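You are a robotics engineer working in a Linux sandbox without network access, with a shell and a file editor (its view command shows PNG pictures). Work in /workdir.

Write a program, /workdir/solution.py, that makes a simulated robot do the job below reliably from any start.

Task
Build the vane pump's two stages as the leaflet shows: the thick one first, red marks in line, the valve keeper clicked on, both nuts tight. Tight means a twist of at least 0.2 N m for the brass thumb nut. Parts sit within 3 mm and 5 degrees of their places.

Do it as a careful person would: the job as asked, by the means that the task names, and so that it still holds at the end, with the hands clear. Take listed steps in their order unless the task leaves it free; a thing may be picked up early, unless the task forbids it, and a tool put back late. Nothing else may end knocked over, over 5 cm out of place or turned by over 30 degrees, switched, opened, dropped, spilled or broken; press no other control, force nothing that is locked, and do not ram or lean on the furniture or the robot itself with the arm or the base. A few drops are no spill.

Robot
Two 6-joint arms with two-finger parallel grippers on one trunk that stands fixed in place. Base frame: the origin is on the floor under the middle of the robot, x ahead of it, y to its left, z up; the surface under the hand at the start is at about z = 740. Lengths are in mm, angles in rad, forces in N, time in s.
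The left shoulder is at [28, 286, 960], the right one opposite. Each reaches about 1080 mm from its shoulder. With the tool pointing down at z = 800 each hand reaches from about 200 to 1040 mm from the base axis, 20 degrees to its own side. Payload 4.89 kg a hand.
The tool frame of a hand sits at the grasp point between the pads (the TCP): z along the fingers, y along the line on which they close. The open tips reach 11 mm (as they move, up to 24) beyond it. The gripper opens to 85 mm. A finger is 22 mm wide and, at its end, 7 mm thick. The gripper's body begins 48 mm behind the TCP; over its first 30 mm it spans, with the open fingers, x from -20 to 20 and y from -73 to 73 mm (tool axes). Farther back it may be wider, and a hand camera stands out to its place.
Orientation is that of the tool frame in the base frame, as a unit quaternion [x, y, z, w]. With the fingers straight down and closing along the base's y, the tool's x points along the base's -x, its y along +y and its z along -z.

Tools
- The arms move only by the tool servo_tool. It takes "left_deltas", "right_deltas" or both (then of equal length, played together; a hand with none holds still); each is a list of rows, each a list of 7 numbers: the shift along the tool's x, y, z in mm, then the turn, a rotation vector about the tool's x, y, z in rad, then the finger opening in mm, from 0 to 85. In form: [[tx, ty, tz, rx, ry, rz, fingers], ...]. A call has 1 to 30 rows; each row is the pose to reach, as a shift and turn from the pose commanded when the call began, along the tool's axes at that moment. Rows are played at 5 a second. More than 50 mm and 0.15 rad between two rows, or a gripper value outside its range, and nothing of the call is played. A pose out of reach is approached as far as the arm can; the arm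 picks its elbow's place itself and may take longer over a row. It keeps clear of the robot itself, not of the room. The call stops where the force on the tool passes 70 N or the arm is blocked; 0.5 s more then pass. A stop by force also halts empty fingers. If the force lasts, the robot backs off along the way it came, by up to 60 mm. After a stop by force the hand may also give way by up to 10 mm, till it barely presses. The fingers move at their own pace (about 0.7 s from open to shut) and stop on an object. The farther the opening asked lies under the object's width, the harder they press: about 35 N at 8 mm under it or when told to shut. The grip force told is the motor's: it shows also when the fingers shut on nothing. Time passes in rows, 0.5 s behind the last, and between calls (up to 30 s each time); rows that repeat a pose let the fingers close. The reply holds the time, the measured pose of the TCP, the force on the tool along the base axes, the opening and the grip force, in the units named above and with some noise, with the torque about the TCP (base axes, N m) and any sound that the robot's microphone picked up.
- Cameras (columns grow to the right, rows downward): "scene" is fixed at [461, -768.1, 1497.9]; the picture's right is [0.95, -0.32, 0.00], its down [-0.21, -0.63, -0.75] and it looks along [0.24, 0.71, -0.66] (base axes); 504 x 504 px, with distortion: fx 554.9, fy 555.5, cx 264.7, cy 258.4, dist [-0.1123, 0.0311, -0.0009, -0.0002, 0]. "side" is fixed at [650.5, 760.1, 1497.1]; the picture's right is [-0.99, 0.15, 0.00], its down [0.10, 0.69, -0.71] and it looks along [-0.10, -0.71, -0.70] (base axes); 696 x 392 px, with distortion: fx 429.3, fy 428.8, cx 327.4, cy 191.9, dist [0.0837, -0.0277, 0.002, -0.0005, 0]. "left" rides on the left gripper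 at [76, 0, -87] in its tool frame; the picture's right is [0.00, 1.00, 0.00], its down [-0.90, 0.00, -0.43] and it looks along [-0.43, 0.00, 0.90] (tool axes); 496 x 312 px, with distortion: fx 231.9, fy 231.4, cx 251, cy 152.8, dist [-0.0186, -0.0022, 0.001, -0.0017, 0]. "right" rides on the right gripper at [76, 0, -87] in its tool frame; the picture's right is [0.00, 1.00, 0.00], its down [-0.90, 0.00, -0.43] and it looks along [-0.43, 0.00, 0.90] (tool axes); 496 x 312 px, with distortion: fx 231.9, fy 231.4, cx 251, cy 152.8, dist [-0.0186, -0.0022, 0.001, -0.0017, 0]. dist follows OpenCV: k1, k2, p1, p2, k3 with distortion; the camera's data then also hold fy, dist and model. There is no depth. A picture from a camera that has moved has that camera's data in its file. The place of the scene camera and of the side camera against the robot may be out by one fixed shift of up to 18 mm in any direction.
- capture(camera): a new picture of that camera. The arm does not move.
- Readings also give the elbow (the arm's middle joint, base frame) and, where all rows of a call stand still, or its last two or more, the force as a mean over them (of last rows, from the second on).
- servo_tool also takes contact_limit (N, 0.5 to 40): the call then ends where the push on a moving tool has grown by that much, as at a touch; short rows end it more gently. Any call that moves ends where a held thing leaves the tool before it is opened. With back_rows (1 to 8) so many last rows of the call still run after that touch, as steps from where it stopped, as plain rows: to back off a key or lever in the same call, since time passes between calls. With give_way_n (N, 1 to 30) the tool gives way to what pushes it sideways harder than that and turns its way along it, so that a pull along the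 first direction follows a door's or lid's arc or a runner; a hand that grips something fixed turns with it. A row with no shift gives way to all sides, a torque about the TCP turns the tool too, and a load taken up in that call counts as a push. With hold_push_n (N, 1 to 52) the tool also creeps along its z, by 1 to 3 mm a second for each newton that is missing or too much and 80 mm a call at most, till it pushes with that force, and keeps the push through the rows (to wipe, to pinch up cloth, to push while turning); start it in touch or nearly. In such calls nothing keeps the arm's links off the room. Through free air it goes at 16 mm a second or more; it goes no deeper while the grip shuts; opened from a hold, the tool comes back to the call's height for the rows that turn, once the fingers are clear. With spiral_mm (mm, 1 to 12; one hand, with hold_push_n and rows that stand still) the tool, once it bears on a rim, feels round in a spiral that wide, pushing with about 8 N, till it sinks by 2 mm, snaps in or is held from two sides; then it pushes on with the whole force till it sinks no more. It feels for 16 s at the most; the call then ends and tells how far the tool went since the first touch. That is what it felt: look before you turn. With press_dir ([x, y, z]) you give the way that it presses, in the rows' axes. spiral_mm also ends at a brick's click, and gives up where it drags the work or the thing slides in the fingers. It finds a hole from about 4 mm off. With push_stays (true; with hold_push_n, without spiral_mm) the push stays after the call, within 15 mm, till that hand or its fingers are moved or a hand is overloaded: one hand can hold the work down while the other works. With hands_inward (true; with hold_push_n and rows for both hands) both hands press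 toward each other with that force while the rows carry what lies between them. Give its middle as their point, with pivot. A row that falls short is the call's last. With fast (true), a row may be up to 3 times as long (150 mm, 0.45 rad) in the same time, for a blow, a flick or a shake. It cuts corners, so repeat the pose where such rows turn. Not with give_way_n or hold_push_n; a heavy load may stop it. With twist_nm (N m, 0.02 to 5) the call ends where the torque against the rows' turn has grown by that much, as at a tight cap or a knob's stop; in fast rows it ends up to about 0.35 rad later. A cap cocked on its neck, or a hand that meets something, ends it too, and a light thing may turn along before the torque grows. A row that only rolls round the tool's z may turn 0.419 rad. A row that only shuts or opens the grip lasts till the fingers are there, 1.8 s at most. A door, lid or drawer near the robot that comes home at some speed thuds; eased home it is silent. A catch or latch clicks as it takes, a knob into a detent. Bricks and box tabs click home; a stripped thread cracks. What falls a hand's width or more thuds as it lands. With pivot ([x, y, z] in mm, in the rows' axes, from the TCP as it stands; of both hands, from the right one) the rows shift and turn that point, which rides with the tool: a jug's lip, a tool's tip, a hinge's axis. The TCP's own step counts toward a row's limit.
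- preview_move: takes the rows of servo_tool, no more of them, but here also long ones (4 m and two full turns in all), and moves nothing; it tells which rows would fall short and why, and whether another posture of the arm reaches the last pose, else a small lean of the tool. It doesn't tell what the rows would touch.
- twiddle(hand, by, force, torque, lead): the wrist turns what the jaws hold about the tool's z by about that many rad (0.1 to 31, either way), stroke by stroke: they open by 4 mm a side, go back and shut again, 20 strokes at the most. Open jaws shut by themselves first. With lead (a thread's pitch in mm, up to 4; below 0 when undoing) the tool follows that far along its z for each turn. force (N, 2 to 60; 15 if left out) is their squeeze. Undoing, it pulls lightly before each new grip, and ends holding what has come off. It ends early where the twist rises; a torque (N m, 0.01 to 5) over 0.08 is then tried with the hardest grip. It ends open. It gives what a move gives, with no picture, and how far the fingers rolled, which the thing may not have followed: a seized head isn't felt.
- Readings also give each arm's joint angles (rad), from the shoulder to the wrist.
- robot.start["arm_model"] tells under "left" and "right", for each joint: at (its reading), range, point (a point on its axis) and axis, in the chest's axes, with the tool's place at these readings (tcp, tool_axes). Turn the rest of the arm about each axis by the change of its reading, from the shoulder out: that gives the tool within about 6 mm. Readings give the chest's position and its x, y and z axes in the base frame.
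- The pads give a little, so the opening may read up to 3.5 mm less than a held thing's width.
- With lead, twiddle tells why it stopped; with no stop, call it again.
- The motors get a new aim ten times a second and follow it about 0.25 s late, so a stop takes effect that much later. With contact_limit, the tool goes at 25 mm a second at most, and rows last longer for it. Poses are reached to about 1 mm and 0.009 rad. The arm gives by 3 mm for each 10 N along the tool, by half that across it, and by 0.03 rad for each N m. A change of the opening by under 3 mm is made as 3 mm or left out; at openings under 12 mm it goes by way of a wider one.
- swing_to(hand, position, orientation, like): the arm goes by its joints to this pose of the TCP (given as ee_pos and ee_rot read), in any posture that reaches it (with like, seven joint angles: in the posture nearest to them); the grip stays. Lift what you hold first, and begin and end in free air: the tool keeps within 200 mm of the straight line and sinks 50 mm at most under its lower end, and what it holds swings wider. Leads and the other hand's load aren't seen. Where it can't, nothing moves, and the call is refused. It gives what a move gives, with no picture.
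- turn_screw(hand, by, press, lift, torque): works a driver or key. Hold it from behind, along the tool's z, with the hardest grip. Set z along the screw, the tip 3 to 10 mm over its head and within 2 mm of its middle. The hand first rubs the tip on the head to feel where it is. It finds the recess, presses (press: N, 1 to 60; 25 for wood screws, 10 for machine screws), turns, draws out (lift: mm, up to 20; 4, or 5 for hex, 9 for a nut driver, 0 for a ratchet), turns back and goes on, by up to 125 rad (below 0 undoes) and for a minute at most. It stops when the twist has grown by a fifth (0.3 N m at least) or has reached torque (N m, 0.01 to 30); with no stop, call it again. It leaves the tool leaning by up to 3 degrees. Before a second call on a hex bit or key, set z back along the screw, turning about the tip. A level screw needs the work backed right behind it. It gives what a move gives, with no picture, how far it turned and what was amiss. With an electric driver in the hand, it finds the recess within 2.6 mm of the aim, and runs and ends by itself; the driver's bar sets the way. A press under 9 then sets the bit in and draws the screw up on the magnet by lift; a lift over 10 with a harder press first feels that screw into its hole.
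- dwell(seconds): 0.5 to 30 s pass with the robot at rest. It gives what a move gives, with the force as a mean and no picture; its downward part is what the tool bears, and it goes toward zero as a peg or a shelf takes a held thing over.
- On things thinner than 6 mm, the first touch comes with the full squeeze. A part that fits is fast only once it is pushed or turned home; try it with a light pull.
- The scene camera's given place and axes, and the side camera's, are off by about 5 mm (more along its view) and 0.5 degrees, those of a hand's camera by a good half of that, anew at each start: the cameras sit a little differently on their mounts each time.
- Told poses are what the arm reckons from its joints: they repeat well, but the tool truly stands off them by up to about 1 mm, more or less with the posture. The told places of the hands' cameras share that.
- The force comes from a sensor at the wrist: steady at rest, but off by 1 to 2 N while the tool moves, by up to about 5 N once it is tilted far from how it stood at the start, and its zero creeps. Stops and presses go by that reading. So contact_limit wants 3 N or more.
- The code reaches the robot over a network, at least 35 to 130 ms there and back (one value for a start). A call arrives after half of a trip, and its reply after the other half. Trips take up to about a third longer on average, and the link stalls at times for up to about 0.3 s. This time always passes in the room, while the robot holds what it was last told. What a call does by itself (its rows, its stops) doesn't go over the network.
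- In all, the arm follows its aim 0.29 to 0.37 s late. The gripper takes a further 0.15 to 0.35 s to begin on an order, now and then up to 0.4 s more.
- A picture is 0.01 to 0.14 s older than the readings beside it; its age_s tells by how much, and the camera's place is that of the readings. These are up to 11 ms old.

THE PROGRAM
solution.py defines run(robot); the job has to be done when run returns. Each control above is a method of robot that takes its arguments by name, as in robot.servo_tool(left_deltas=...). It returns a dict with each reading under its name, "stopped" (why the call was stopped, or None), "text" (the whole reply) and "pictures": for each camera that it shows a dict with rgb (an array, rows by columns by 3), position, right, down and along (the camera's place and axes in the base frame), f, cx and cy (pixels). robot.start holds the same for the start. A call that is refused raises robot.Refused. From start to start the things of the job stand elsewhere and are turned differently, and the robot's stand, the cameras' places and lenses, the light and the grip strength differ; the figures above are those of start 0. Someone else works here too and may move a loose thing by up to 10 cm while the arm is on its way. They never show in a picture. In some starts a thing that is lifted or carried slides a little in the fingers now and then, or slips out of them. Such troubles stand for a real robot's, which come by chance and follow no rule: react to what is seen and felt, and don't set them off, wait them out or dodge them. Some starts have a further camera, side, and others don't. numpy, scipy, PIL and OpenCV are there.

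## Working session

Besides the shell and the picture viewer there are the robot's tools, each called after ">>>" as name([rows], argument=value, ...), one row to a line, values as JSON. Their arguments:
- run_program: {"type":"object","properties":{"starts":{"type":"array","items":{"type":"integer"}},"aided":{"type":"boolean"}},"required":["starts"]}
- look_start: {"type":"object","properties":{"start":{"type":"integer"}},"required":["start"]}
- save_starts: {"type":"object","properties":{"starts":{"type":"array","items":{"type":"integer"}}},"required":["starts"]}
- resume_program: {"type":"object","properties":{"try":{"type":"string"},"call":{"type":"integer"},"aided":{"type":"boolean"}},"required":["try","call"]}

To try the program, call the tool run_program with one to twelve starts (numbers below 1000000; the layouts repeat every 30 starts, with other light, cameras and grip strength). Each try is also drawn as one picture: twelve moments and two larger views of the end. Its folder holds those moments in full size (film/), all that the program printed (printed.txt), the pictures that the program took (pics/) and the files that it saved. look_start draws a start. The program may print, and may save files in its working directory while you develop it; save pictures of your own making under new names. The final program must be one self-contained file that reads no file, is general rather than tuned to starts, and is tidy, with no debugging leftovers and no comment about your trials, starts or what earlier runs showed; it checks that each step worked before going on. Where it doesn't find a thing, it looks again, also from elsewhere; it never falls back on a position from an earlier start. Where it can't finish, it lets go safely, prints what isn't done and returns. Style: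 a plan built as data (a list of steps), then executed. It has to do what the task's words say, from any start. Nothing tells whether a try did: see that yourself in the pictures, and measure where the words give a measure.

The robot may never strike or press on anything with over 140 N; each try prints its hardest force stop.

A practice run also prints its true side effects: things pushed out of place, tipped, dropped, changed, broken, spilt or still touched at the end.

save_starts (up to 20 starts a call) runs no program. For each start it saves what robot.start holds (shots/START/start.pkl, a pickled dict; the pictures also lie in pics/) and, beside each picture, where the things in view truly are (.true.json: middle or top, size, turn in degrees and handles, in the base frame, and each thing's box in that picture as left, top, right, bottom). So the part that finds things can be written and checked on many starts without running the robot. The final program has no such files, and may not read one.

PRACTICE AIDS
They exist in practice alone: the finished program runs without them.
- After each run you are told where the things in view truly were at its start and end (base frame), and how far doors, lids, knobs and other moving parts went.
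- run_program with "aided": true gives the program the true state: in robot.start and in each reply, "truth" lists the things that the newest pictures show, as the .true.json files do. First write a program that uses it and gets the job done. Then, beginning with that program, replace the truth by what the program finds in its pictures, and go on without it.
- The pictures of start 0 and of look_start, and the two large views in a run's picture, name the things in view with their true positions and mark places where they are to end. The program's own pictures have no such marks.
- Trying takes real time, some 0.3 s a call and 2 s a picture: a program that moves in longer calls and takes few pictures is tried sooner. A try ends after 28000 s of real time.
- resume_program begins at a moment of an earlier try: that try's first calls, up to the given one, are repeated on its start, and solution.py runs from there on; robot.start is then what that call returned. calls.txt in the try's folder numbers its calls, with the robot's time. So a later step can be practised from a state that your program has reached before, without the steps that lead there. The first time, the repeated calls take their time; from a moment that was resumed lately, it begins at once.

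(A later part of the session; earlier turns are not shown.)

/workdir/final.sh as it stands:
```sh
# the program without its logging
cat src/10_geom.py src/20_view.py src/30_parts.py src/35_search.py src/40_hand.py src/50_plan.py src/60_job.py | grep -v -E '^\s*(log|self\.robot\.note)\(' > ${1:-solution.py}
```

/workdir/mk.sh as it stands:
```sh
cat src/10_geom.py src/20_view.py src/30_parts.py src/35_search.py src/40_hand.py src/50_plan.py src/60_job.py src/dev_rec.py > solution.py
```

```bash
cd /workdir && sh mk.sh && python3 -c "import solution" && sh final.sh /tmp/clean.py && wc /tmp/clean.py && sed -n 1,560p /tmp/clean.py
```

```text
 1752 10467 84652 /tmp/clean.py
"""Builds the two-stage vane pump.

PLAN lists the parts in the leaflet's order, each with its seat and what finishes it. The hand cameras are
calibrated on the pump's base, and every part is found by matching a model of its edges to their pictures. For each
step the part is seen from close by, gripped, measured in the fingers, lowered by touch and checked on its seat.
A part that was moved, has fallen over or has slipped is searched for, set upright and taken anew.

Lengths are in mm, angles in rad, forces in N and torques in N m.
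"""
import itertools
from contextlib import suppress
from dataclasses import dataclass
from functools import cache, cached_property
from typing import NamedTuple

import cv2
import numpy as np
from numpy.linalg import inv, norm
from scipy import ndimage
from scipy.spatial.transform import Rotation

TABLE = 740.0
X, Y, Z = np.eye(3)


# ---------------------------------------------------------------- poses (4 x 4 matrices)

def shift(x=0.0, y=0.0, z=0.0):
    pose = np.eye(4)
    pose[:3, 3] = x, y, z
    return pose


def turn(vector):
    pose = np.eye(4)
    pose[:3, :3] = Rotation.from_rotvec(vector).as_matrix()
    return pose


def placed(x, y, z, yaw=0.0):
    return shift(x, y, z) @ turn(yaw * Z)


def raised(pose, by):
    return shift(0, 0, by) @ pose


def at_height(pose, z):
    return raised(pose, z - pose[2, 3])


def facing(x, z):
    """The turned pose with these axes."""
    pose = np.eye(4)
    pose[:3, :3] = np.c_[x, np.cross(z, x), z]
    return pose


def apart(first, second):
    """Distance and angle between two poses."""
    return norm(first[:3, 3] - second[:3, 3]), norm(turn_of(inv(first) @ second))


def carry(pose, points):
    """Points given in a pose's frame, in the base frame."""
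    return np.asarray(points, float) @ pose[:3, :3].T + pose[:3, 3]


def nudged(pose, twist, about):
    """The pose, turned about a point and shifted, both along the base axes."""
    return shift(*(about + twist[:3])) @ turn(twist[3:]) @ shift(*-about) @ pose


def plumb(pose):
    """The pose, turned by the shortest way so that its z points straight down."""
    tipping = unit(np.cross(pose[:3, 2], -Z)) * np.arccos(np.clip(-pose[2, 2], -1, 1))
    return nudged(pose, np.r_[0, 0, 0, tipping], pose[:3, 3])


def turn_of(pose):
    return Rotation.from_matrix(pose[:3, :3]).as_rotvec()


def yaw_of(pose):
    return np.arctan2(pose[1, 0], pose[0, 0])


def wrap(angle):
    return (angle + np.pi) % (2 * np.pi) - np.pi


def unit(vector):
    return vector / (norm(vector, axis=-1, keepdims=True) + 1e-9)


DOWN = turn(np.pi * Y)


# ---------------------------------------------------------------- shapes

class Solid(NamedTuple):
    """A prism along z: a rectangle of half sizes a, b whose corners have the radius r."""
    a: float
    b: float
    r: float
    z0: float
    z1: float
    x: float = 0.0
    y: float = 0.0

    def across(self, points):
        """Signed distance from the outline, seen along z."""
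        u = abs(points[..., 0] - self.x) - self.a + self.r
        v = abs(points[..., 1] - self.y) - self.b + self.r
        return np.hypot(u.clip(0), v.clip(0)) + np.maximum(u, v).clip(None, 0) - self.r

    def distance(self, points):
        across, along = self.across(points), np.maximum(self.z0 - points[..., 2], points[..., 2] - self.z1)
        return np.hypot(across.clip(0), along.clip(0)) + np.maximum(across, along).clip(None, 0)

    def farthest(self, direction):
        """The outline's outermost point in a direction."""
        return (self.x, self.y) + np.sign(direction) * (self.a - self.r, self.b - self.r) + self.r * direction

    def corners(self):
        return np.array(list(itertools.product(
            (self.x - self.a, self.x + self.a), (self.y - self.b, self.y + self.b), (self.z0, self.z1))))

    def hides(self, points, eye):
        """Which of the points the solid hides from an eye."""
        way = eye - points + 1e-9
        low, high = self.corners()[[0, -1]]
        first, second = (low + 0.05 - points) / way, (high - 0.05 - points) / way
        enter = np.minimum(first, second).max(1).clip(0)
        leave = np.maximum(first, second).min(1).clip(None, 1)
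        along = np.linspace(enter, leave, 7)[..., None]
        return (enter < leave) & (self.across(points + along * way).min(0) < -0.1)


def disc(r, z0, z1, x=0.0, y=0.0):
    return Solid(r, r, r, z0, z1, x, y)


def block(x0, x1, y0, y1, z0, z1):
    return Solid(abs(x1 - x0) / 2, abs(y1 - y0) / 2, 0.3, z0, z1, (x0 + x1) / 2, (y0 + y1) / 2)


@cache
def outline(solid):
    """Evenly spaced points of a solid's outline, and the outward directions there."""
    angles = (np.arange(200) + 0.5) * np.pi / 100
    path = solid.farthest(np.c_[np.cos(angles), np.sin(angles)])
    path = np.vstack([path, path[:1]])
    length = np.r_[0, norm(np.diff(path, axis=0), axis=1).cumsum()]
    count = 4 * round(np.sqrt(length[-1]) * 1.1)
    at = (np.arange(count) + 0.5) * length[-1] / count
    points = np.c_[np.interp(at, length, path[:, 0]), np.interp(at, length, path[:, 1])]
    outward = np.c_[[solid.across(points + step) - solid.across(points - step) for step in 0.05 * np.eye(2)]].T
    return points, unit(outward)


@cache
def wall(solid):
    """Points on a solid's wall."""
    rim = outline(solid)[0]
    heights = np.linspace(solid.z0, solid.z1, int((solid.z1 - solid.z0) / 15) + 2)
    return np.vstack([np.c_[rim, np.full(len(rim), z)] for z in heights])


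@dataclass(frozen=True)
class Shape:
    """Solids, and holes or prints of which only the rims are seen."""
    solids: tuple
    holes: tuple = ()
    notches: tuple = ()

    @cached_property
    def height(self):
        return max(solid.z1 for solid in self.solids)

    @cached_property
    def middle(self):
        return np.array([0, 0, self.solids[0].z1 / 2])

    @cached_property
    def round(self):
        return self.solids[0].r == self.solids[0].a

    @cached_property
    def radius(self):
        return max(np.hypot(abs(s.x) + s.a - s.r, abs(s.y) + s.b - s.r) + s.r for s in self.solids)

    @cached_property
    def skin(self):
        return np.vstack([wall(solid) for solid in self.solids])

    @cached_property
    def rims(self):
        """Each rim's solid, points, outward directions and whether a wall stands under it."""
        rims = []
        for solid in self.solids + self.holes + self.notches:
            points, outward = outline(solid)
            keep = np.ones(len(points), bool)
            if solid in self.notches:
                keep = self.solids[0].across(points) < -0.7
            elif solid in self.solids:
                for notch in self.notches:
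                    keep &= notch.across(points) > 0.7
            rims.append((solid, points[keep], outward[keep], solid in self.solids))
        return rims

    def on_top(self, points):
        """Which of the points, seen along z, lie on the first solid's top face."""
        first = self.solids[0]
        taken = [solid.across(points) < 0 for solid in self.solids + self.holes + self.notches
                 if solid != first and solid.z1 >= first.z1]
        return (first.across(points) < 0) & ~np.any(taken, axis=0)

    @cached_property
    def face(self):
        """Points on that top face, away from its rims."""
        first = self.solids[0]
        grid = np.dstack(np.meshgrid(*(np.linspace(-half, half, 9) * 0.85 for half in (first.a, first.b))))
        grid = (grid + (first.x, first.y))[self.on_top(grid + (first.x, first.y))]
        return np.c_[grid, np.full(len(grid), first.z1)]

    def edges(self, eye):
        """Points and directions of the edges that an eye at this place sees."""
        points, along = [], []
        for solid, rim, outward, walled in self.rims:
            sight = eye[:2] - rim
            breadth = (sight * outward).sum(1) * (solid.z1 - solid.z0) * walled
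            broad = breadth > 1.8 * norm(eye - (solid.x, solid.y, solid.z1))
            for z, facing in ((solid.z1, eye[2] > solid.z1), (solid.z0, eye[2] < solid.z0)):
                keep = broad | facing
                points.append(np.c_[rim, np.full(len(rim), z)][keep])
                along.append(np.c_[-outward[:, 1], outward[:, 0], np.zeros(len(rim))][keep])
            if broad.any():
                count = max(2, round(np.sqrt(solid.z1 - solid.z0) * 1.5))
                heights = solid.z0 + (np.arange(count) + 0.5) / count * (solid.z1 - solid.z0)
                for side in (1, -1):
                    flank = np.array([solid.x, solid.y])
                    for _ in range(3):
                        flank = solid.farthest(unit(flank - eye[:2])[::-1] * (side, -side))
                    points.append(np.c_[np.tile(flank, (count, 1)), heights])
                    along.append(np.tile(Z, (count, 1)))
        points, along = np.vstack(points), np.vstack(along)
        seen = ~self.hides(points, eye)
        return points[seen], along[seen]

    def stripes(self, eye):
        """Points on the round walls that face an eye, and the way that the shading runs there."""
        points = np.vstack([np.c_[rim, np.full(len(rim), z)][(unit(eye[:2] - rim) * outward).sum(1) > 0.5]
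                            for solid, rim, outward, walled in self.rims if walled
                            for z in np.linspace(solid.z0, solid.z1, int((solid.z1 - solid.z0) / 5) + 2)[1:-1]])
        return points, np.tile(Z, (len(points), 1))

    def hides(self, points, eye):
        return np.any([solid.hides(points, eye) for solid in self.solids], axis=0)


class Body(NamedTuple):
    """A shape at a pose."""
    shape: Shape
    pose: np.ndarray

    @property
    def middle(self):
        return carry(self.pose, self.shape.middle)

    @property
    def skin(self):
        return carry(self.pose, self.shape.skin)

    @property
    def face(self):
        """Points of the first solid that show its colour from above: on its top, or half way along if it lies."""
        first = self.shape.solids[0]
        return carry(self.pose, self.shape.face - (first.z1 - first.z0) * (1 - np.round(self.pose[2, 2])) / 2 * Z)

    @property
    def deck(self):
        """The height of the first solid's top, on which other things may come to lie."""
        return self.pose[2, 3] + self.shape.solids[0].z1

    def beside(self, point):
        """How far a point lies outside that solid's outline."""
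        return self.shape.solids[0].across(carry(inv(self.pose), point))

    def hides(self, points, eye):
        back = inv(self.pose)
        return self.shape.hides(carry(back, points), carry(back, eye))

    def distance(self, points, far=40.0):
        """Signed distance of the nearest of the points, up to far."""
        points, skin = carry(inv(self.pose), points), self.shape.skin
        points = points[((points > skin.min(0) - far) & (points < skin.max(0) + far)).all(1)]
        return min(solid.distance(points).min(initial=far) for solid in self.shape.solids) if len(points) else far

    def gap(self, others, far=40.0):
        """The least room between this body and the others, up to far."""
        skin, least = self.skin, far
        for other in others:
            if norm(skin - other.pose[:3, 3], axis=1).min() < np.hypot(other.shape.radius, other.shape.height) + far:
                least = min(least, other.distance(skin, far), self.distance(other.skin, far))
        return least


def tip_reach(opening):
    """How far the finger tips reach beyond the TCP; they swing on an arc."""
    return np.sqrt(57.15 ** 2 - (opening / 2 - 5.1) ** 2) - 32.2


@cache
def jaws(opening):
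    """Pads, fingers, links and palm in the tool frame."""
    tip, half = tip_reach(opening), opening / 2
    pieces = (11, 7, tip - 12, tip), (11, 14, tip - 42, tip - 12), (14, 32, -48, tip - 42)
    fingers = (block(-wide, wide, side * half, side * (half + thick), back, front)
               for side in (1, -1) for wide, thick, back, front in pieces)
    return Shape((*fingers, block(-15.5, 15.5, -73, 73, -62, -48)))


@cache
def gripper(opening):
    """The jaws with the hand's body, its camera and the wrist."""
    return Shape((*jaws(opening).solids, block(-20, 20, -73, 73, -78, -62), Solid(38, 60, 36, -170, -78),
                  block(45, 100, -24, 24, -125, -70), disc(60, -300, -170)))


# ---------------------------------------------------------------- pictures

class View:
    """A hand camera's picture with the hand's state when it was taken."""

    def __init__(self, hand, picture):
        self.hand, self.rgb = hand, picture["rgb"]
        self.told = shift(*picture["position"])
        self.told[:3, :3] = Rotation.from_matrix(np.c_[picture["right"], picture["down"], picture["along"]]).as_matrix()
        self.opening = round(hand.opening)
        self.focal = np.array([picture["f"], picture.get("fy", picture["f"])])
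        self.centre = np.array([picture["cx"], picture["cy"]])
        self.dist = np.array(picture.get("dist", [0.0] * 5), float)

    @property
    def pose(self):
        return self.hand.frame @ self.told @ self.hand.mount

    @property
    def tool(self):
        return self.hand.frame @ self.told @ inv(CAMERA)

    @property
    def eye(self):
        return self.pose[:3, 3]

    def project(self, points):
        local = carry(inv(self.pose), points)
        depth = local[..., 2].clip(1)
        x, y = (local[..., 0] / depth).clip(-2, 2), (local[..., 1] / depth).clip(-2, 2)
        k1, k2, p1, p2, k3 = self.dist
        r = x * x + y * y
        scale = 1 + r * (k1 + r * (k2 + r * k3))
        bent = np.stack([x * scale + 2 * p1 * x * y + p2 * (r + 2 * x * x),
                         y * scale + 2 * p2 * x * y + p1 * (r + 2 * y * y)], -1)
        return bent * self.focal + self.centre

    def inside(self, pixels):
        return ((pixels > 3) & (pixels < np.array(self.rgb.shape[1::-1]) - 4)).all(-1)

    def sees(self, points, others=()):
        """Which of the points are in the picture and hidden neither by the fingers nor by other bodies."""
        seen = self.inside(self.project(points)) & ~Body(jaws(self.opening), self.tool).hides(points, self.eye)
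        for body in others:
            seen &= ~body.hides(points + Z, self.eye)
        return seen

    @cached_property
    def smooth(self):
        return cv2.GaussianBlur(self.rgb.astype(np.float32), (0, 0), 0.6)

    @cached_property
    def faint(self):
        """For each pixel, the slope of brightness that grain and soft shadows reach."""
        grey = self.smooth.mean(2)
        grain = np.median(abs(cv2.Sobel(grey, -1, 1, 0, scale=1 / 8)))
        return 2.0 * grain + 0.02 * cv2.GaussianBlur(grey, (0, 0), 2)

    @cached_property
    def grain_of_edges(self):
        """For each pixel, a vector of length 0 to 1 at twice the angle of the edge there."""
        gx, gy = (cv2.Sobel(self.smooth, -1, *order, scale=1 / 8) for order in ((1, 0), (0, 1)))
        xx, yy, xy = (gx * gx).mean(2), (gy * gy).mean(2), (gx * gy).mean(2)
        power = xx + yy
        strongest = cv2.dilate(power, np.ones((5, 5), np.uint8))
        return np.dstack([yy - xx, -2 * xy]) / (0.7 * power + 0.3 * strongest + self.faint ** 2)[..., None]

    @cached_property
    def open_sight(self):
        """For each pixel, 1 where the fingers leave the sight free."""
        free = np.pad(np.ones(np.array(self.rgb.shape[:2]) - 4, np.float32), 2)
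        for solid in jaws(self.opening).solids:
            corners = self.project(carry(self.tool, solid.corners())).astype(np.int32)
            cv2.fillConvexPoly(free, cv2.convexHull(corners), 0)
        return cv2.erode(free, np.ones((9, 9), np.uint8), borderValue=1)

    @cached_property
    def tint(self):
        """For each pixel, its hue as a vector, and its brightness; both against the grey table."""
        def against(grey):
            red, green, blue = np.moveaxis(self.smooth / grey, 2, 0)
            bright = (red + green + blue) / 3
            hue = np.dstack([red - (green + blue) / 2, 0.87 * (green - blue)])
            return np.dstack([hue / (bright + 0.15)[..., None], bright])

        grey = np.float32([128, 128, 128])
        for limit in (0.25, 0.12, 0.08):
            plain = (norm(against(grey)[..., :2], axis=2) < limit) & (self.open_sight > 0)
            grey = np.median(self.smooth[plain], axis=0)
        return against(grey)

    def forget(self, earlier):
        """Blinds the view to the edges that an earlier one from the same place shows too."""
        table = [(self.eye[0] + ahead, self.eye[1] + aside, TABLE + 10)
                 for ahead in (0, 100, 200) for aside in (-150, 0, 150)]
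        mapping = cv2.findHomography(earlier.project(table), self.project(table))[0]
        before = cv2.warpPerspective(earlier.smooth, mapping, self.rgb.shape[1::-1], borderMode=cv2.BORDER_REPLICATE)
        now, before = (np.log(image + 12) for image in (self.smooth, before))
        before += cv2.GaussianBlur(now - before, (0, 0), 12)
        around = np.ones((3, 3), np.uint8)
        change = np.maximum(now - cv2.dilate(before, around), cv2.erode(before, around) - now).clip(0).max(2)
        change = cv2.dilate(cv2.GaussianBlur(change, (0, 0), 1.2), np.ones((7, 7), np.uint8))
        self.grain_of_edges = self.grain_of_edges * (change / (np.median(change) + 0.01) - 1.5).clip(0, 1)[..., None]

    def overlook(self, bodies):
        """Blinds the view to the edges of known bodies."""
        keep = np.ones(self.rgb.shape[:2], np.uint8)
        for body in bodies:
            points, along = self.edges(body, [other for other in bodies if other is not body])
            strokes = self.project(points[:, None] + along[:, None] * [[-3], [3]])
            cv2.polylines(keep, list(np.int32(strokes * 8)), False, 0, 3, shift=3)
        self.grain_of_edges = self.grain_of_edges * keep[..., None]

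    def edges(self, body, others=(), lines=Shape.edges):
        """The body's visible edge points in the base frame, and their directions."""
        points, along = lines(body.shape, carry(inv(body.pose), self.eye))
        points, along = carry(body.pose, points), along @ body.pose[:3, :3].T
        seen = self.sees(points, others)
        return points[seen], along[seen]

    def agreement(self, points, along):
        """How well the picture's edges run along the given ones, point by point."""
        pixels = self.project(points)
        way = unit(self.project(points + 0.2 * along) - pixels)
        found = sample(self.grain_of_edges, pixels)
        return found[..., 0] * (way[..., 0] ** 2 - way[..., 1] ** 2) + found[..., 1] * 2 * way[..., 0] * way[..., 1]

    def nearest_edges(self, pixels, normals, reach):
        """Distance along each normal to the best edge within reach, and how distinct that is."""
        steps = np.arange(-reach - 1, reach + 1.01, 0.25)
        strip = sample(self.smooth, pixels[:, None] + steps[:, None] * normals[:, None], cv2.INTER_CUBIC)
        slope, steps = norm(strip[:, 4:] - strip[:, :-4], axis=2) / np.sqrt(3), steps[2:-2]
        before, at, after = slope[:, :-2], slope[:, 1:-1], slope[:, 2:]
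        merit = at * ((at >= before) & (at >= after)) * np.exp(-(steps[1:-1] / reach) ** 2)
        best = np.arange(len(pixels)), merit.argmax(1)
        between = 0.5 * (before - after)[best] / np.minimum((before - 2 * at + after)[best], -1e-6)
        strength = at[best] ** 2 * (merit[best] > 0)
        return (steps[1:-1][best[1]] + 0.25 * between.clip(-1, 1),
                strength / (strength + 4 * sample(self.faint, pixels) ** 2 + 1e-6))


def sample(image, pixels, method=cv2.INTER_LINEAR):
    """An image's values at an array of places."""
    flat = pixels.reshape(-1, 2).astype(np.float32)
    padded = np.pad(flat, ((0, 1024 - len(flat) % 1024), (0, 0))).reshape(-1, 1024, 2)
    values = cv2.remap(image, padded, None, method).reshape(-1, *image.shape[2:])
    return values[:len(flat)].reshape(pixels.shape[:-1] + image.shape[2:])


def match(views, body, others=()):
    """The share of the body's edges that the views bear out. On a round body that lies, the shading counts too."""
    found, shares = [], []
    for lines in (Shape.edges, Shape.stripes)[:1 + (body.shape.round and abs(body.pose[2, 2]) < 0.5)]:
        found += [point for view in views for point in view.agreement(*view.edges(body, others, lines))]
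        shares.append(sum(found) / max(len(found), 12))
    return max(shares)


def freedom(shifts=(), turns=()):
    """The ways in which a pose may be out: shifts and turns, each as long as is likely."""
    return np.array([[*way, 0, 0, 0] for way in shifts] + [[0, 0, 0, *way] for way in turns], float).T


ON_TABLE = freedom((5 * X, 5 * Y, 0.3 * Z), (0.2 * Z,))
ANY_WAY = freedom((5 * X, 5 * Y, 5 * Z), (0.3 * X, 0.3 * Y, 0.3 * Z))
MOUNT_ERROR = np.array([3, 3, 3, 0.005, 0.005, 0.005])


def refine(views, body, free=ON_TABLE, others=(), reaches=(4, 3, 2, 1.5, 1.5), calibrate=False):
    """Draws the body's edges onto those of the views. With calibrate, the camera's mount gives too."""
    count = free.shape[1]
    state = np.zeros(count + 6 * calibrate)
    hand, start, mount = views[0].hand, body, views[0].hand.mount
    for reach in reaches:
        slopes, misses, weights = [], [], []
        for view in views:
            points, along = view.edges(body, others)
            pixels = view.project(points)
            normals = unit(view.project(points + 0.2 * along) - pixels)[:, ::-1] * (1, -1)
            miss, weight = view.nearest_edges(pixels, normals, reach)
            pull = 10 * np.stack([((view.project(points + 0.1 * axis) - pixels) * normals).sum(1)
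                                  for axis in (X, Y, Z)], 1)
            slope = np.c_[pull, np.cross(points - body.middle, pull)] @ free
            if calibrate:
                axes = view.pose[:3, :3]
                slope = np.c_[slope, -np.c_[pull @ axes, np.cross(points - view.eye, pull) @ axes] * MOUNT_ERROR]
            slopes.append(slope), misses.append(miss), weights.append(weight)
        slope, miss, weight = np.vstack(slopes), np.concatenate(misses), np.concatenate(weights)
        step = np.zeros_like(state)
        for scale in reach * np.array([1, 0.5, 0.3, 0.25]):
            trust = weight / (1 + ((miss - slope @ step) / scale) ** 2) / reach ** 2 * 4
            step = np.linalg.solve(slope.T * trust @ slope + np.eye(len(state)), slope.T @ (trust * miss) - state)
        state += step
        body = Body(body.shape, nudged(start.pose, free @ state[:count], start.middle))
        if calibrate:
            hand.mount = mount @ nudged(np.eye(4), state[count:] * MOUNT_ERROR, np.zeros(3))
    return body



# ---------------------------------------------------------------- the pump and its parts
# The pump's frame lies on the table under the housing: x toward the inlet port, the red marks at -y.

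STUD, VANE_X, PORT_X, SHAFT_Y, PIN_Y = 36.0, 14.6, 82.0, 3.5, -17.0
BED_TOP, SHAFT_TOP, STUD_TOP, OVER_STUDS = 10.0, 91.0, 138.0, 150.0


class Colour(NamedTuple):
    """A hue and its spread in degrees with its least strength; or, with no hue, a grey."""
    hue: float = None
    spread: float = 0.0
    strength: float = 0.0
    darkest: float = 0.0
    brightest: float = 9.0


GREY, BLACK, WHITE = Colour(), Colour(brightest=0.7), Colour(darkest=1.4)
RED, BROWN, BRASS = Colour(3, 7, 0.5), Colour(18, 7, 0.35), Colour(47, 12, 0.35)
GREEN, TEAL, BLUE = Colour(138, 14, 0.25), Colour(190, 18, 0.13), Colour(215, 14, 0.4)


class Kind(NamedTuple):
    """A sort of thing: its looks, the turn after which it looks the same, the heights it may stand at
    and the turns about x and y by which it may have fallen over."""
    name: str
    shape: Shape
    colour: Colour
    period: float = 0.0
    floors: tuple = (0,)
    falls: tuple = ()
```

```bash
cd /workdir && sed -n 560,1010p /tmp/clean.py
```

```text
    falls: tuple = ()
    marked: bool = False

    @property
    def alike(self):
        """The turns about its axis after which it looks the same from above."""
        return [turn(yaw * Z) for yaw in np.arange(0, 6.2, self.period or np.pi / 6)]

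    @property
    def turns(self):
        """Those of them that make no difference to the pump."""
        return self.alike[:1] if self.marked else self.alike

    @property
    def reversible(self):
        """Whether it is the same either way up."""
        return all(abs(about_x) < 2.5 for about_x, _ in self.falls)


ON_SIDE, ON_OTHER_SIDE, ON_EDGE, UPSIDE_DOWN = (np.pi / 2, 0), (-np.pi / 2, 0), (0, np.pi / 2), (np.pi, 0)


def toppled(*angles):
    """The falls of a round part whose ends differ."""
    return *((sign * angle, 0) for angle in angles for sign in (1, -1)), UPSIDE_DOWN


def plate(height, hole, *more):
    return Shape((Solid(46, 29, 16, 0, height), *more),
                 (disc(3.7, 0, height, STUD), disc(3.7, 0, height, -STUD), hole))


def rotor(height):
    return Shape((disc(17.9, 0, height),), (Solid(4, 5.5, 3.2, 0, height),),
                 (block(7.8, 20, -3, 3, 0, height), block(-20, -7.8, -3, 3, 0, height)))


def ring(radius, bore, height, *more):
    return Shape((disc(radius, max([0] + [solid.z1 for solid in more]), height), *more), (disc(bore, 0, height),))


PUMP = Kind("pump base", Shape(
    (Solid(120, 55, 1, BED_TOP - 0.1, BED_TOP, 15), Solid(50, 29, 16, BED_TOP, 28), disc(14, BED_TOP, 30, PORT_X),
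     block(50, 70, -8, 8, BED_TOP, 24.5),
     disc(2.9, 28, STUD_TOP, STUD), disc(2.9, 28, STUD_TOP, -STUD), Solid(3.5, 5, 2.5, 28, SHAFT_TOP, 0, SHAFT_Y)),
    (disc(9, BED_TOP, 30, PORT_X), block(-55, 55, -50.2, -35.8, BED_TOP, BED_TOP + 0.3))), TEAL, 2 * np.pi)
MARGIN = Kind("leaflet's lower margin", Shape((block(-210, 210, -5, 5, 0, 3),)), WHITE, np.pi)
LEAFLET = Shape((block(-225, 225, -4, 8, 0, 300),))
NEXT_WORKPLACE = Shape((block(495, 645, -135, -85, 0, 20), block(509, 631, -121, -99, 20, 72),
                        block(488, 680, 21, 92, 0, 45), block(610, 700, 170, 300, 0, 150)))
VANE_BLOCK = Kind("vane block", Shape(
    (block(-85, 85, -25, 25, 0, 14),),
    tuple(block(x - 7, x + 7, -3.5, 3.5, 8, 14) for x in (-60, -20, 20, 60))), GREY, np.pi)
BAFFLE_REST = Shape((block(-40, 40, -25, 25, 0, 3), *(block(x - 3.5, x + 3.5, -25, 25, 3, 14) for x in (-24, 24))))

THICK_STATOR = Kind("thick stator", plate(26, disc(22, 0, 26)), GREY, np.pi, falls=(ON_SIDE,), marked=True)
THIN_STATOR = Kind("thin stator", plate(18, disc(22, 0, 18)), GREY, np.pi, falls=(ON_SIDE,), marked=True)
MIDDLE_PLATE = Kind("middle plate", plate(10, disc(6.25, 0, 10, 0, SHAFT_Y)), BLACK, 2 * np.pi,
                    falls=(ON_SIDE, ON_OTHER_SIDE))
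END_PLATE = Kind("end plate", plate(12, disc(6.25, 0, 12, 0, SHAFT_Y), disc(2.5, 12, 30, 0, PIN_Y)), GREY, 2 * np.pi,
                 falls=((-2.75, 0), ON_SIDE, ON_OTHER_SIDE))
BAFFLE = Kind("oil baffle", Shape((Solid(49, 22, 8, 0, 4),), (disc(3.7, 0, 4, STUD), disc(3.7, 0, 4, -STUD))),
              BLUE, np.pi, (14, 0))
THICK_ROTOR = Kind("thick rotor", rotor(25.6), GREY, np.pi, falls=(ON_SIDE, ON_EDGE))
THIN_ROTOR = Kind("thin rotor", rotor(17.6), GREY, np.pi, falls=(ON_SIDE, ON_EDGE))
LONG_VANE = Kind("long vane", Shape((block(-6, 6, -2.5, 2.5, 0, 25),)), BROWN, np.pi, (8, 0), (ON_SIDE, ON_EDGE))
SHORT_VANE = Kind("short vane", Shape((block(-6, 6, -2.5, 2.5, 0, 17),)), BROWN, np.pi, falls=(ON_SIDE, ON_EDGE))
VALVE = Kind("exhaust valve", ring(6, 3, 11, disc(9.5, 0, 2.5)), GREEN, falls=toppled(1.94))
KEEPER = Kind("valve keeper", Shape((disc(6.9, 0, 10.6), disc(5.6, 10.6, 12)), (disc(3, 0, 0.1),)), RED,
              falls=toppled(np.pi / 2))
SLEEVE = Kind("spacer sleeve", ring(7, 3.8, 26), GREY, falls=(ON_SIDE,))
NUT = Kind("thumb nut", ring(12.8, 3.1, 16, disc(6.5, 0, 5)), BRASS, falls=toppled(0.66, np.pi / 2))
STRAINER = Kind("inlet strainer", ring(11, 6.7, 30, disc(8, 0, 20)), BRASS, falls=toppled(1.43))
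KINDS = (THICK_STATOR, THIN_STATOR, MIDDLE_PLATE, END_PLATE, BAFFLE, THICK_ROTOR, THIN_ROTOR,
         LONG_VANE, SHORT_VANE, VALVE, KEEPER, SLEEVE, NUT, STRAINER)


# ---------------------------------------------------------------- searching the table

def likeness(tint, colour):
    """From 0 to 1, how well tints suit a colour: a hue in degrees with its least strength, or a grey."""
    strength = norm(tint[..., :2], axis=-1)
    if colour.hue is None:
        plain = (2 - strength / 0.14).clip(0, 1)
        return plain * (1 - np.maximum(colour.darkest - tint[..., 2], tint[..., 2] - colour.brightest) / 0.3).clip(0, 1)
    off = abs(wrap(np.arctan2(tint[..., 1], tint[..., 0]) - np.radians(colour.hue)))
    return (strength / colour.strength * 1.5 - 0.5).clip(0, 1) * (2 - off / np.radians(colour.spread)).clip(0, 1)


def from_above(views, grid, colour):
    """The views laid onto a level grid of points: two layers for the edges' run and one for the colour."""
    total, weight = np.zeros((*grid.shape[:2], 3), np.float32), np.full(grid.shape[:2], 1e-9, np.float32)
    for view in views:
        coarse = grid[::8, ::8]
        steep = norm(coarse - view.eye, axis=2) < 1.8 * (view.eye[2] - TABLE)
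        shown = np.argwhere(view.inside(view.project(coarse)) & steep)
        if len(shown) == 0:
            continue
        patch = tuple(slice(max(0, 8 * low - 8), 8 * high + 8) for low, high in zip(shown.min(0), shown.max(0)))
        pixels = view.project(grid[patch]).astype(np.float32)
        by_x, by_y = np.gradient(pixels.view(np.complex64)[..., 0])
        straight, mirrored = (by_x - 1j * by_y).conj(), -(by_x + 1j * by_y)
        trust = sample(view.open_sight, pixels) * abs((by_x.conj() * by_y).imag)
        run = np.ascontiguousarray(sample(view.grain_of_edges, pixels)).view(np.complex64)[..., 0]
        laid = straight ** 2 * run + 2 * straight * mirrored * abs(run) + mirrored ** 2 * run.conj()
        laid *= abs(run) / (abs(laid) + 1e-9)
        coloured = sample(likeness(view.tint, colour), pixels)
        total[patch] += np.dstack([laid.real, laid.imag, coloured]) * trust[..., None]
        weight[patch] += trust
    return cv2.GaussianBlur(total / weight[..., None], (0, 0), 0.7)


@cache
def stencil(kind, yaw, step):
    """What from_above shows of a part's top face."""
    shape, half = kind.shape, int(kind.shape.radius / step) + 5
    layers = np.zeros((2 * half + 1, 2 * half + 1, 3), np.float32)
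    rims = [rim for rim in shape.rims if abs(rim[0].z1 - shape.solids[0].z1) < 1]
    axes = turn(yaw * Z)[:2, :2]
    points, outward = (np.vstack([rim[k] for rim in rims]) @ axes.T for k in (1, 2))
    angle = 2 * np.arctan2(outward[:, 1], outward[:, 0])
    cells = np.round(points / step).astype(int) + half
    np.add.at(layers, tuple(cells.T), np.c_[-np.cos(angle), -np.sin(angle), 0 * angle] / len(angle))
    grid = np.dstack(np.mgrid[-half:half + 1, -half:half + 1]) * step @ axes
    face, around = shape.on_top(grid), abs(shape.solids[0].across(grid) - 3.5 * step) < step
    layers[..., 2] = 0.4 * (face / face.sum() - around / around.sum() * 0.5 * (kind.colour.hue is not None))
    return layers


def search(views, kind, floor, middle, span, count=40):
    """The likeliest places of a part on a level floor, within span of the middle."""
    radius = kind.shape.radius
    step = float(np.clip(radius / 25, 1.2, 4))
    margin = stencil(kind, 0.0, step).shape[0] // 2
    axes = [centre + step * np.arange(-int(wide / step) - margin, int(wide / step) + margin + 1)
            for centre, wide in zip(middle, np.broadcast_to(span, 2))]
    grid = np.stack(np.meshgrid(*axes, floor + kind.shape.solids[0].z1, indexing="ij"), -1)[:, :, 0]
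    layers = from_above(views, grid, kind.colour)
    yaws = np.linspace(0, kind.period, int(kind.period * radius / step / 1.7) + 1, endpoint=False)
    best = best_yaw = -1
    for yaw in yaws:
        score = cv2.matchTemplate(layers, stencil(kind, yaw, step), cv2.TM_CCORR)
        best, best_yaw = np.maximum(best, score), np.where(score > best, yaw, best_yaw)
    peaks = np.argwhere(best == ndimage.maximum_filter(best, int(min(radius, 20) / step) * 2 + 1))
    peaks = peaks[np.argsort(-best[tuple(peaks.T)])[:count]]
    return [Body(kind.shape, placed(*grid[row + margin, column + margin, :2], floor, best_yaw[row, column]))
            for row, column in peaks]


@dataclass(eq=False)
class Part:
    """A loose part as it was seen, and how sure that is."""
    kind: Kind
    body: Body
    merit: float


def redness(view, body):
    """How much redder than the rest of that wall a stator is where its mark belongs."""
    wall = body.shape.solids[0]
    points = carry(body.pose, [[(x, -wall.b, share * wall.z1) for share in (0.3, 0.5, 0.7)] for x in range(-12, 13)])
    red = sample(view.tint, view.project(points))[..., 0].mean(1)
    return red[8:-8].max() - np.median(red)


def slant(view, vane):
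    """By how much a vane's brown top, seen from straight above, is turned against that body."""
    grid = np.mgrid[-9:9:0.2, -7:7:0.2, 0:1].reshape(3, -1).T + vane.shape.height * Z
    red = sample(view.rgb.astype(np.float32), view.project(carry(vane.pose, grid)), cv2.INTER_CUBIC) @ (1, -1, 0)
    weight = (red / max(np.percentile(red, 90), 1) - 0.5).clip(1e-9, 0.2)
    (along, mixed), (_, across) = np.cov(grid[:, :2].T, aweights=weight)
    return np.arctan2(2 * mixed, along - across) / 2


def judge(views, kind, body, others, free=ON_TABLE, reaches=(3, 2, 1.5, 1.5), most=4):
    """Fits a guess to the nearest views that show it."""
    nearest = sorted(views, key=lambda view: norm(view.eye - body.middle))
    shown = [(view, seen) for view in nearest if (seen := view.sees(body.face, others)).mean() > 0.6][:most]
    if not shown:
        return Part(kind, body, 0.0)
    views = [view for view, _ in shown]
    body = refine(views, body, free, others, reaches)
    colour = np.mean([likeness(sample(view.tint, view.project(body.face[seen])), kind.colour).mean()
                      for view, seen in shown])
    return Part(kind, body, match(views, body, others) * min(1, colour / 0.7))


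@cache
def rests(kind):
    """Each pose in which a part may lie on a floor at the origin, with the outline to search for."""
    found = [(np.eye(4), kind)]
    for fall in kind.falls:
        skin = carry(turn((*fall, 0)), kind.shape.skin)
        rest = shift(*-(skin.min(0) + np.ptp(skin, axis=0) * (0.5, 0.5, 0))) @ turn((*fall, 0))
        level = np.ptp(skin[:, 2]) * (0.65 if kind.shape.round and fall != UPSIDE_DOWN else 1)
        outlines = []
        for solid in kind.shape.solids:
            skin = carry(rest, wall(solid))[:, :2]
            half = np.ptp(skin, axis=0) / 2
            corner = np.clip(solid.r * abs(rest[2, 2]), 0.5, half.min())
            outlines.append(Solid(*half, corner, 0, level - 0.1 * len(outlines), *(skin.min(0) + half)))
        narrow = np.where(abs(rest[:2, 2]) > 0.5, 1, 0.4)
        stripes = [outlines[0]._replace(a=outlines[0].a * narrow[0], b=outlines[0].b * narrow[1], r=0.5)]
        looks = Shape(tuple(outlines), tuple(stripes * bool(kind.shape.round and abs(rest[2, 2]) < 0.5)))
        found.append((rest, Kind(kind.name, looks, kind.colour, np.pi)))
    return found


def guesses(views, kind, decks, middle, span, fallen=True):
    """Runs of likely poses, the best first: one for each way that the part may lie and each floor."""
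    overhang = 0.6 * kind.shape.radius * fallen
    for rest, looks in rests(kind)[:None if fallen else 1]:
        for floor, deck in [(TABLE + floor, None) for floor in looks.floors] + [(deck.deck, deck) for deck in decks]:
            low, high = np.subtract(middle[:2], span), np.add(middle[:2], span)
            if deck:
                low = np.maximum(low, deck.skin[:, :2].min(0) - overhang)
                high = np.minimum(high, deck.skin[:, :2].max(0) + overhang)
            if (low < high).all():
                found = search(views, looks, floor, (low + high) / 2, (high - low) / 2)
                yield [Body(kind.shape, body.pose @ rest) for body in found
                       if not deck or deck.beside(body.middle) < overhang]


def core(body):
    """Points well inside a body."""
    return 0.55 * body.middle + 0.45 * body.skin


def buried(body, others):
    """Whether a body's core would lie inside or under one of the others."""
    points = core(body)
    return any(other.distance(points) < 40 and other.hides(points, body.middle + 1000 * Z).mean() > 0.25
               for other in others)


def overlap(first, second):
    """Whether a body would lie inside or under another one, or round it."""
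    return buried(first, [second]) or (buried(second, [first]) and first.distance(core(second)) < 0)


def take_stock(views, kinds, decks, others, middle, span, fallen=False, taken=(), least=0.25):
    """The loose parts within span of the middle, where no room is taken. The big ones claim theirs first."""
    stock = []

    def free(body):
        claimed = *taken, *(part.body for part in stock)
        return not (any(overlap(body, other) for other in claimed) or buried(body, others))

    for smallest, biggest in ((40, 100), (15, 40), (0, 15)):
        seen = [judge(views, kind, body, others) for kind in kinds if smallest < kind.shape.radius <= biggest
                for bodies in guesses(views, kind, decks, middle, span, fallen)
                for body in itertools.islice(filter(free, bodies), 14 if fallen else 6)]
        for part in sorted(seen, key=lambda part: -part.merit):
            if part.merit > least and free(part.body):
                stock.append(part)
    return stock


def cover(view, kind, body):
    """How well a body's silhouette and the patch of its colour there cover each other, from 0 to 1."""
    middle, mask = view.project(body.middle), np.zeros((96, 96), np.uint8)
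    zoom = 33 / max(abs(view.project(body.skin) - middle).max(), 1)
    for solid in body.shape.solids:
        pixels = (view.project(carry(body.pose, wall(solid))) - middle) * zoom + 48
        cv2.fillConvexPoly(mask, cv2.convexHull(pixels.round().astype(np.int32)), 1)
    pixels = (np.dstack(np.mgrid[:96, :96][::-1]) - 48) / zoom + middle
    patch, sight = likeness(sample(view.tint, pixels), kind.colour), sample(view.open_sight, pixels)
    return (np.minimum(patch, mask) * sight).sum() / ((np.maximum(patch, mask) * sight).sum() + 1)


def identify(views, part, handicaps, decks, others):
    """The best reading of what lies at a part's place, and its lead over any quite different one.

    Each kind that it may be has its handicap, and level poses go before leaning ones.
    """
    scores = {}

    def consider(kind, body, twist=np.zeros(6), free=ON_TABLE):
        body = Body(body.shape, nudged(body.pose, twist, body.middle))
        seen = judge(views, kind, body, others, free, (5, 4, 3, 2, 1.5, 1.5), len(views))
        covered = np.mean([cover(view, kind, seen.body) for view in views]) if views and kind.colour.hue else 0
        doubt = handicaps[kind] + 0.06 * (free is ANY_WAY) + buried(seen.body, others)
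        scores[seen] = seen.merit + 1.5 * covered - doubt

    def leading(count):
        return sorted(scores, key=scores.get, reverse=True)[:count]

    def differs(seen):
        along = seen.body.pose[:3, 2] @ best.body.pose[:3, 2]
        return seen.kind != best.kind or (abs(along) if best.kind.reversible else along) < 0.8

    consider(part.kind, part.body)
    for kind in handicaps:
        for bodies in guesses(views, kind, decks, part.body.middle, 20):
            for body in itertools.islice((body for body in bodies[:3] if not buried(body, others)), 2):
                for yaw in np.arange(6 if abs(body.pose[2, 2]) < 0.9 else 1) * np.pi / 6:
                    consider(kind, body, np.r_[0, 0, 0, yaw * Z])
    for seen, twist in itertools.product(leading(4), freedom((5 * X, -5 * X, 5 * Y, -5 * Y)).T):
        consider(seen.kind, seen.body, twist)
    for seen in leading(5):
        consider(seen.kind, seen.body, free=ANY_WAY)
    for seen, rise in itertools.product(leading(2), (-6, 0, 6)):
        consider(seen.kind, Body(seen.kind.shape, raised(seen.body.pose, rise)), free=ANY_WAY)
    best, = leading(1)
    return best, scores[best] - max((scores[seen] for seen in scores if differs(seen)), default=0)


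# ---------------------------------------------------------------- the arms

CAMERA = shift(76.3, 0, -87.3) @ turn(-0.445 * Y) @ turn(np.pi / 2 * Z)


class Posture(NamedTuple):
    """The way from shoulder to wrist, the arm's heading, the last joint's angle and where the wrist's joints are."""
    stretch: float
    heading: float
    roll: float
    joints: np.ndarray


class Slipped(Exception):
    """The part has left the fingers."""


class Hand:
    """One arm with its gripper and its camera."""

    def __init__(self, robot, side):
        self.robot, self.side = robot, side
        self.sign = 1 if side == "left" else -1
        self.root = np.add(robot.start["chest position"], robot.start["arm_model"][side]["point"][0])
        self.mount, self.frame = np.eye(4), np.eye(4)
        self.held = None
        self.read(robot.start)
        self.asked = min(self.opening, 85.0)
        self.rest = shift(350, 450 * self.sign, 1050) @ DOWN

    def read(self, reply, aim=None):
        """Takes in a reply. The pose aimed at is finer than the reading, as long as the two agree."""
        side = self.side
        self.pose = shift(*reply[f"{side}_ee_pos"])
        self.pose[:3, :3] = Rotation.from_quat(reply[f"{side}_ee_rot"]).as_matrix()
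        self.pose = self.frame @ self.pose
        if aim is not None and np.less(apart(aim, self.pose), (2, 0.015)).all():
            self.pose = aim
        self.opening = reply[f"{side}_grip_width"]
        if self.held and self.opening < self.asked + 2:
            self.held = None
            raise Slipped
        return reply

    @property
    def place(self):
        return self.pose[:3, 3]

    @property
    def load(self):
        """The held part in the base frame."""
        return Body(self.held.shape, self.pose @ self.held.pose)

    def posture(self, pose):
        """What a tool pose asks of the arm."""
        wrist = carry(pose, -242 * Z) - self.root
        heading = np.arctan2(wrist[1], wrist[0]) + self.sign * np.arcsin(min(1, 133.5 / norm(wrist[:2])))
        across = np.array([-np.sin(heading), np.cos(heading), 0])
        outward = unit(np.cross(pose[:3, 2], across))
        knuckle = wrist - 100 * outward
        forearm = knuckle - across * (wrist @ across)
        roll = np.arctan2(np.cross(outward, pose[:3, 0]) @ pose[:3, 2], -outward @ pose[:3, 0])
        return Posture(norm(forearm), heading, roll, self.root + [wrist, knuckle, forearm])

    def reaches(self, pose):
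        posture = self.posture(pose)
        return 230 < posture.stretch < 802 and abs(posture.roll) < 2.85 and posture.joints[:, 2].min() > TABLE + 100

    def play(self, poses, opening=None, **options):
        """One servo call through the given poses."""
        self.asked = self.asked if opening is None else float(np.clip(opening, 0, 85))
        steps = [inv(self.pose) @ pose for pose in poses]
        rows = [[*step[:3, 3].tolist(), *turn_of(step).tolist(), self.asked] for step in steps]
        reply = self.robot.servo_tool(**{f"{self.side}_deltas": rows}, **options)
        return self.read(reply, None if reply["stopped"] or "hold_push_n" in options else poses[-1])

    def line(self, start, goal, stride):
        """Poses along a straight line; the tool turns the way that keeps the last joint in its range."""
        before, after = self.posture(start), self.posture(goal)
        swing = after.heading + after.roll - before.heading - before.roll
        rest = turn_of(inv(turn(swing * Z) @ start) @ goal)
        way = goal[:3, 3] - start[:3, 3]
        count = int(max(norm(way) / stride, (abs(swing) + norm(rest)) / 0.135)) + 1
        poses = []
        for share in np.arange(1, count + 1) / count:
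            pose = turn(share * swing * Z) @ start @ turn(share * rest)
            pose[:3, 3] = start[:3, 3] + share * way
            poses.append(pose)
        return poses

    def move(self, *goals, opening=None, stride=40.0, rest=1, **options):
        """Goes through the goals in straight lines. Tells why it stopped short, or None."""
        poses = [self.pose]
        for goal in goals:
            poses += self.line(poses[-1], goal, stride)
        poses = poses[1:] + poses[-1:] * rest
        while poses:
            poses[:1] = self.line(self.pose, poses[0], 45)
            turned = np.cumsum([norm(turn_of(inv(a) @ b)) for a, b in zip([self.pose] + poses, poses)])
            count = min(30, (turned < 2.4).sum())
            stopped = self.play(poses[:count], opening, **options)["stopped"]
            if stopped or np.greater(apart(self.pose, poses[count - 1]), (6, 0.05)).any():
                return stopped or "fell short"
            poses = poses[count:]
        return None

    def grip(self, opening):
        self.play([self.pose] * 3, opening)

    def look(self):
        view = View(self, self.robot.capture(camera=self.side)["pictures"][self.side])
        self.pose = view.tool
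        return view


# ---------------------------------------------------------------- the plan

class Grip(NamedTuple):
    """How a part is held: its width between the pads and the tips' place over its foot."""
    width: float
    tips: float
    aside: float = 0.0
    lean: float = 0.0


GRIPS = {
    THICK_STATOR: Grip(58, 15), THIN_STATOR: Grip(58, 6), MIDDLE_PLATE: Grip(58, 2), END_PLATE: Grip(58, 2),
    THICK_ROTOR: Grip(35.5, 17), THIN_ROTOR: Grip(35.5, 9),
    LONG_VANE: Grip(5, 17, 3.2, -0.035), SHORT_VANE: Grip(5, 9, 3.2, -0.035),
    VALVE: Grip(12, 4), KEEPER: Grip(14, 3), SLEEVE: Grip(14, 12), BAFFLE: Grip(44, -0.5),
    NUT: Grip(25.5, 5), STRAINER: Grip(22, 23),
}


class Step(NamedTuple):
    """A part, its seat in the pump's frame, the height where it meets its guide, and what finishes it.

    Let go, it slides down by drop into a bore where the fingers can't follow, or it stays short of its seat
    until the finish takes it home.
    """
    kind: Kind
    seat: tuple
    entry: float
    drop: float = 0.0
```

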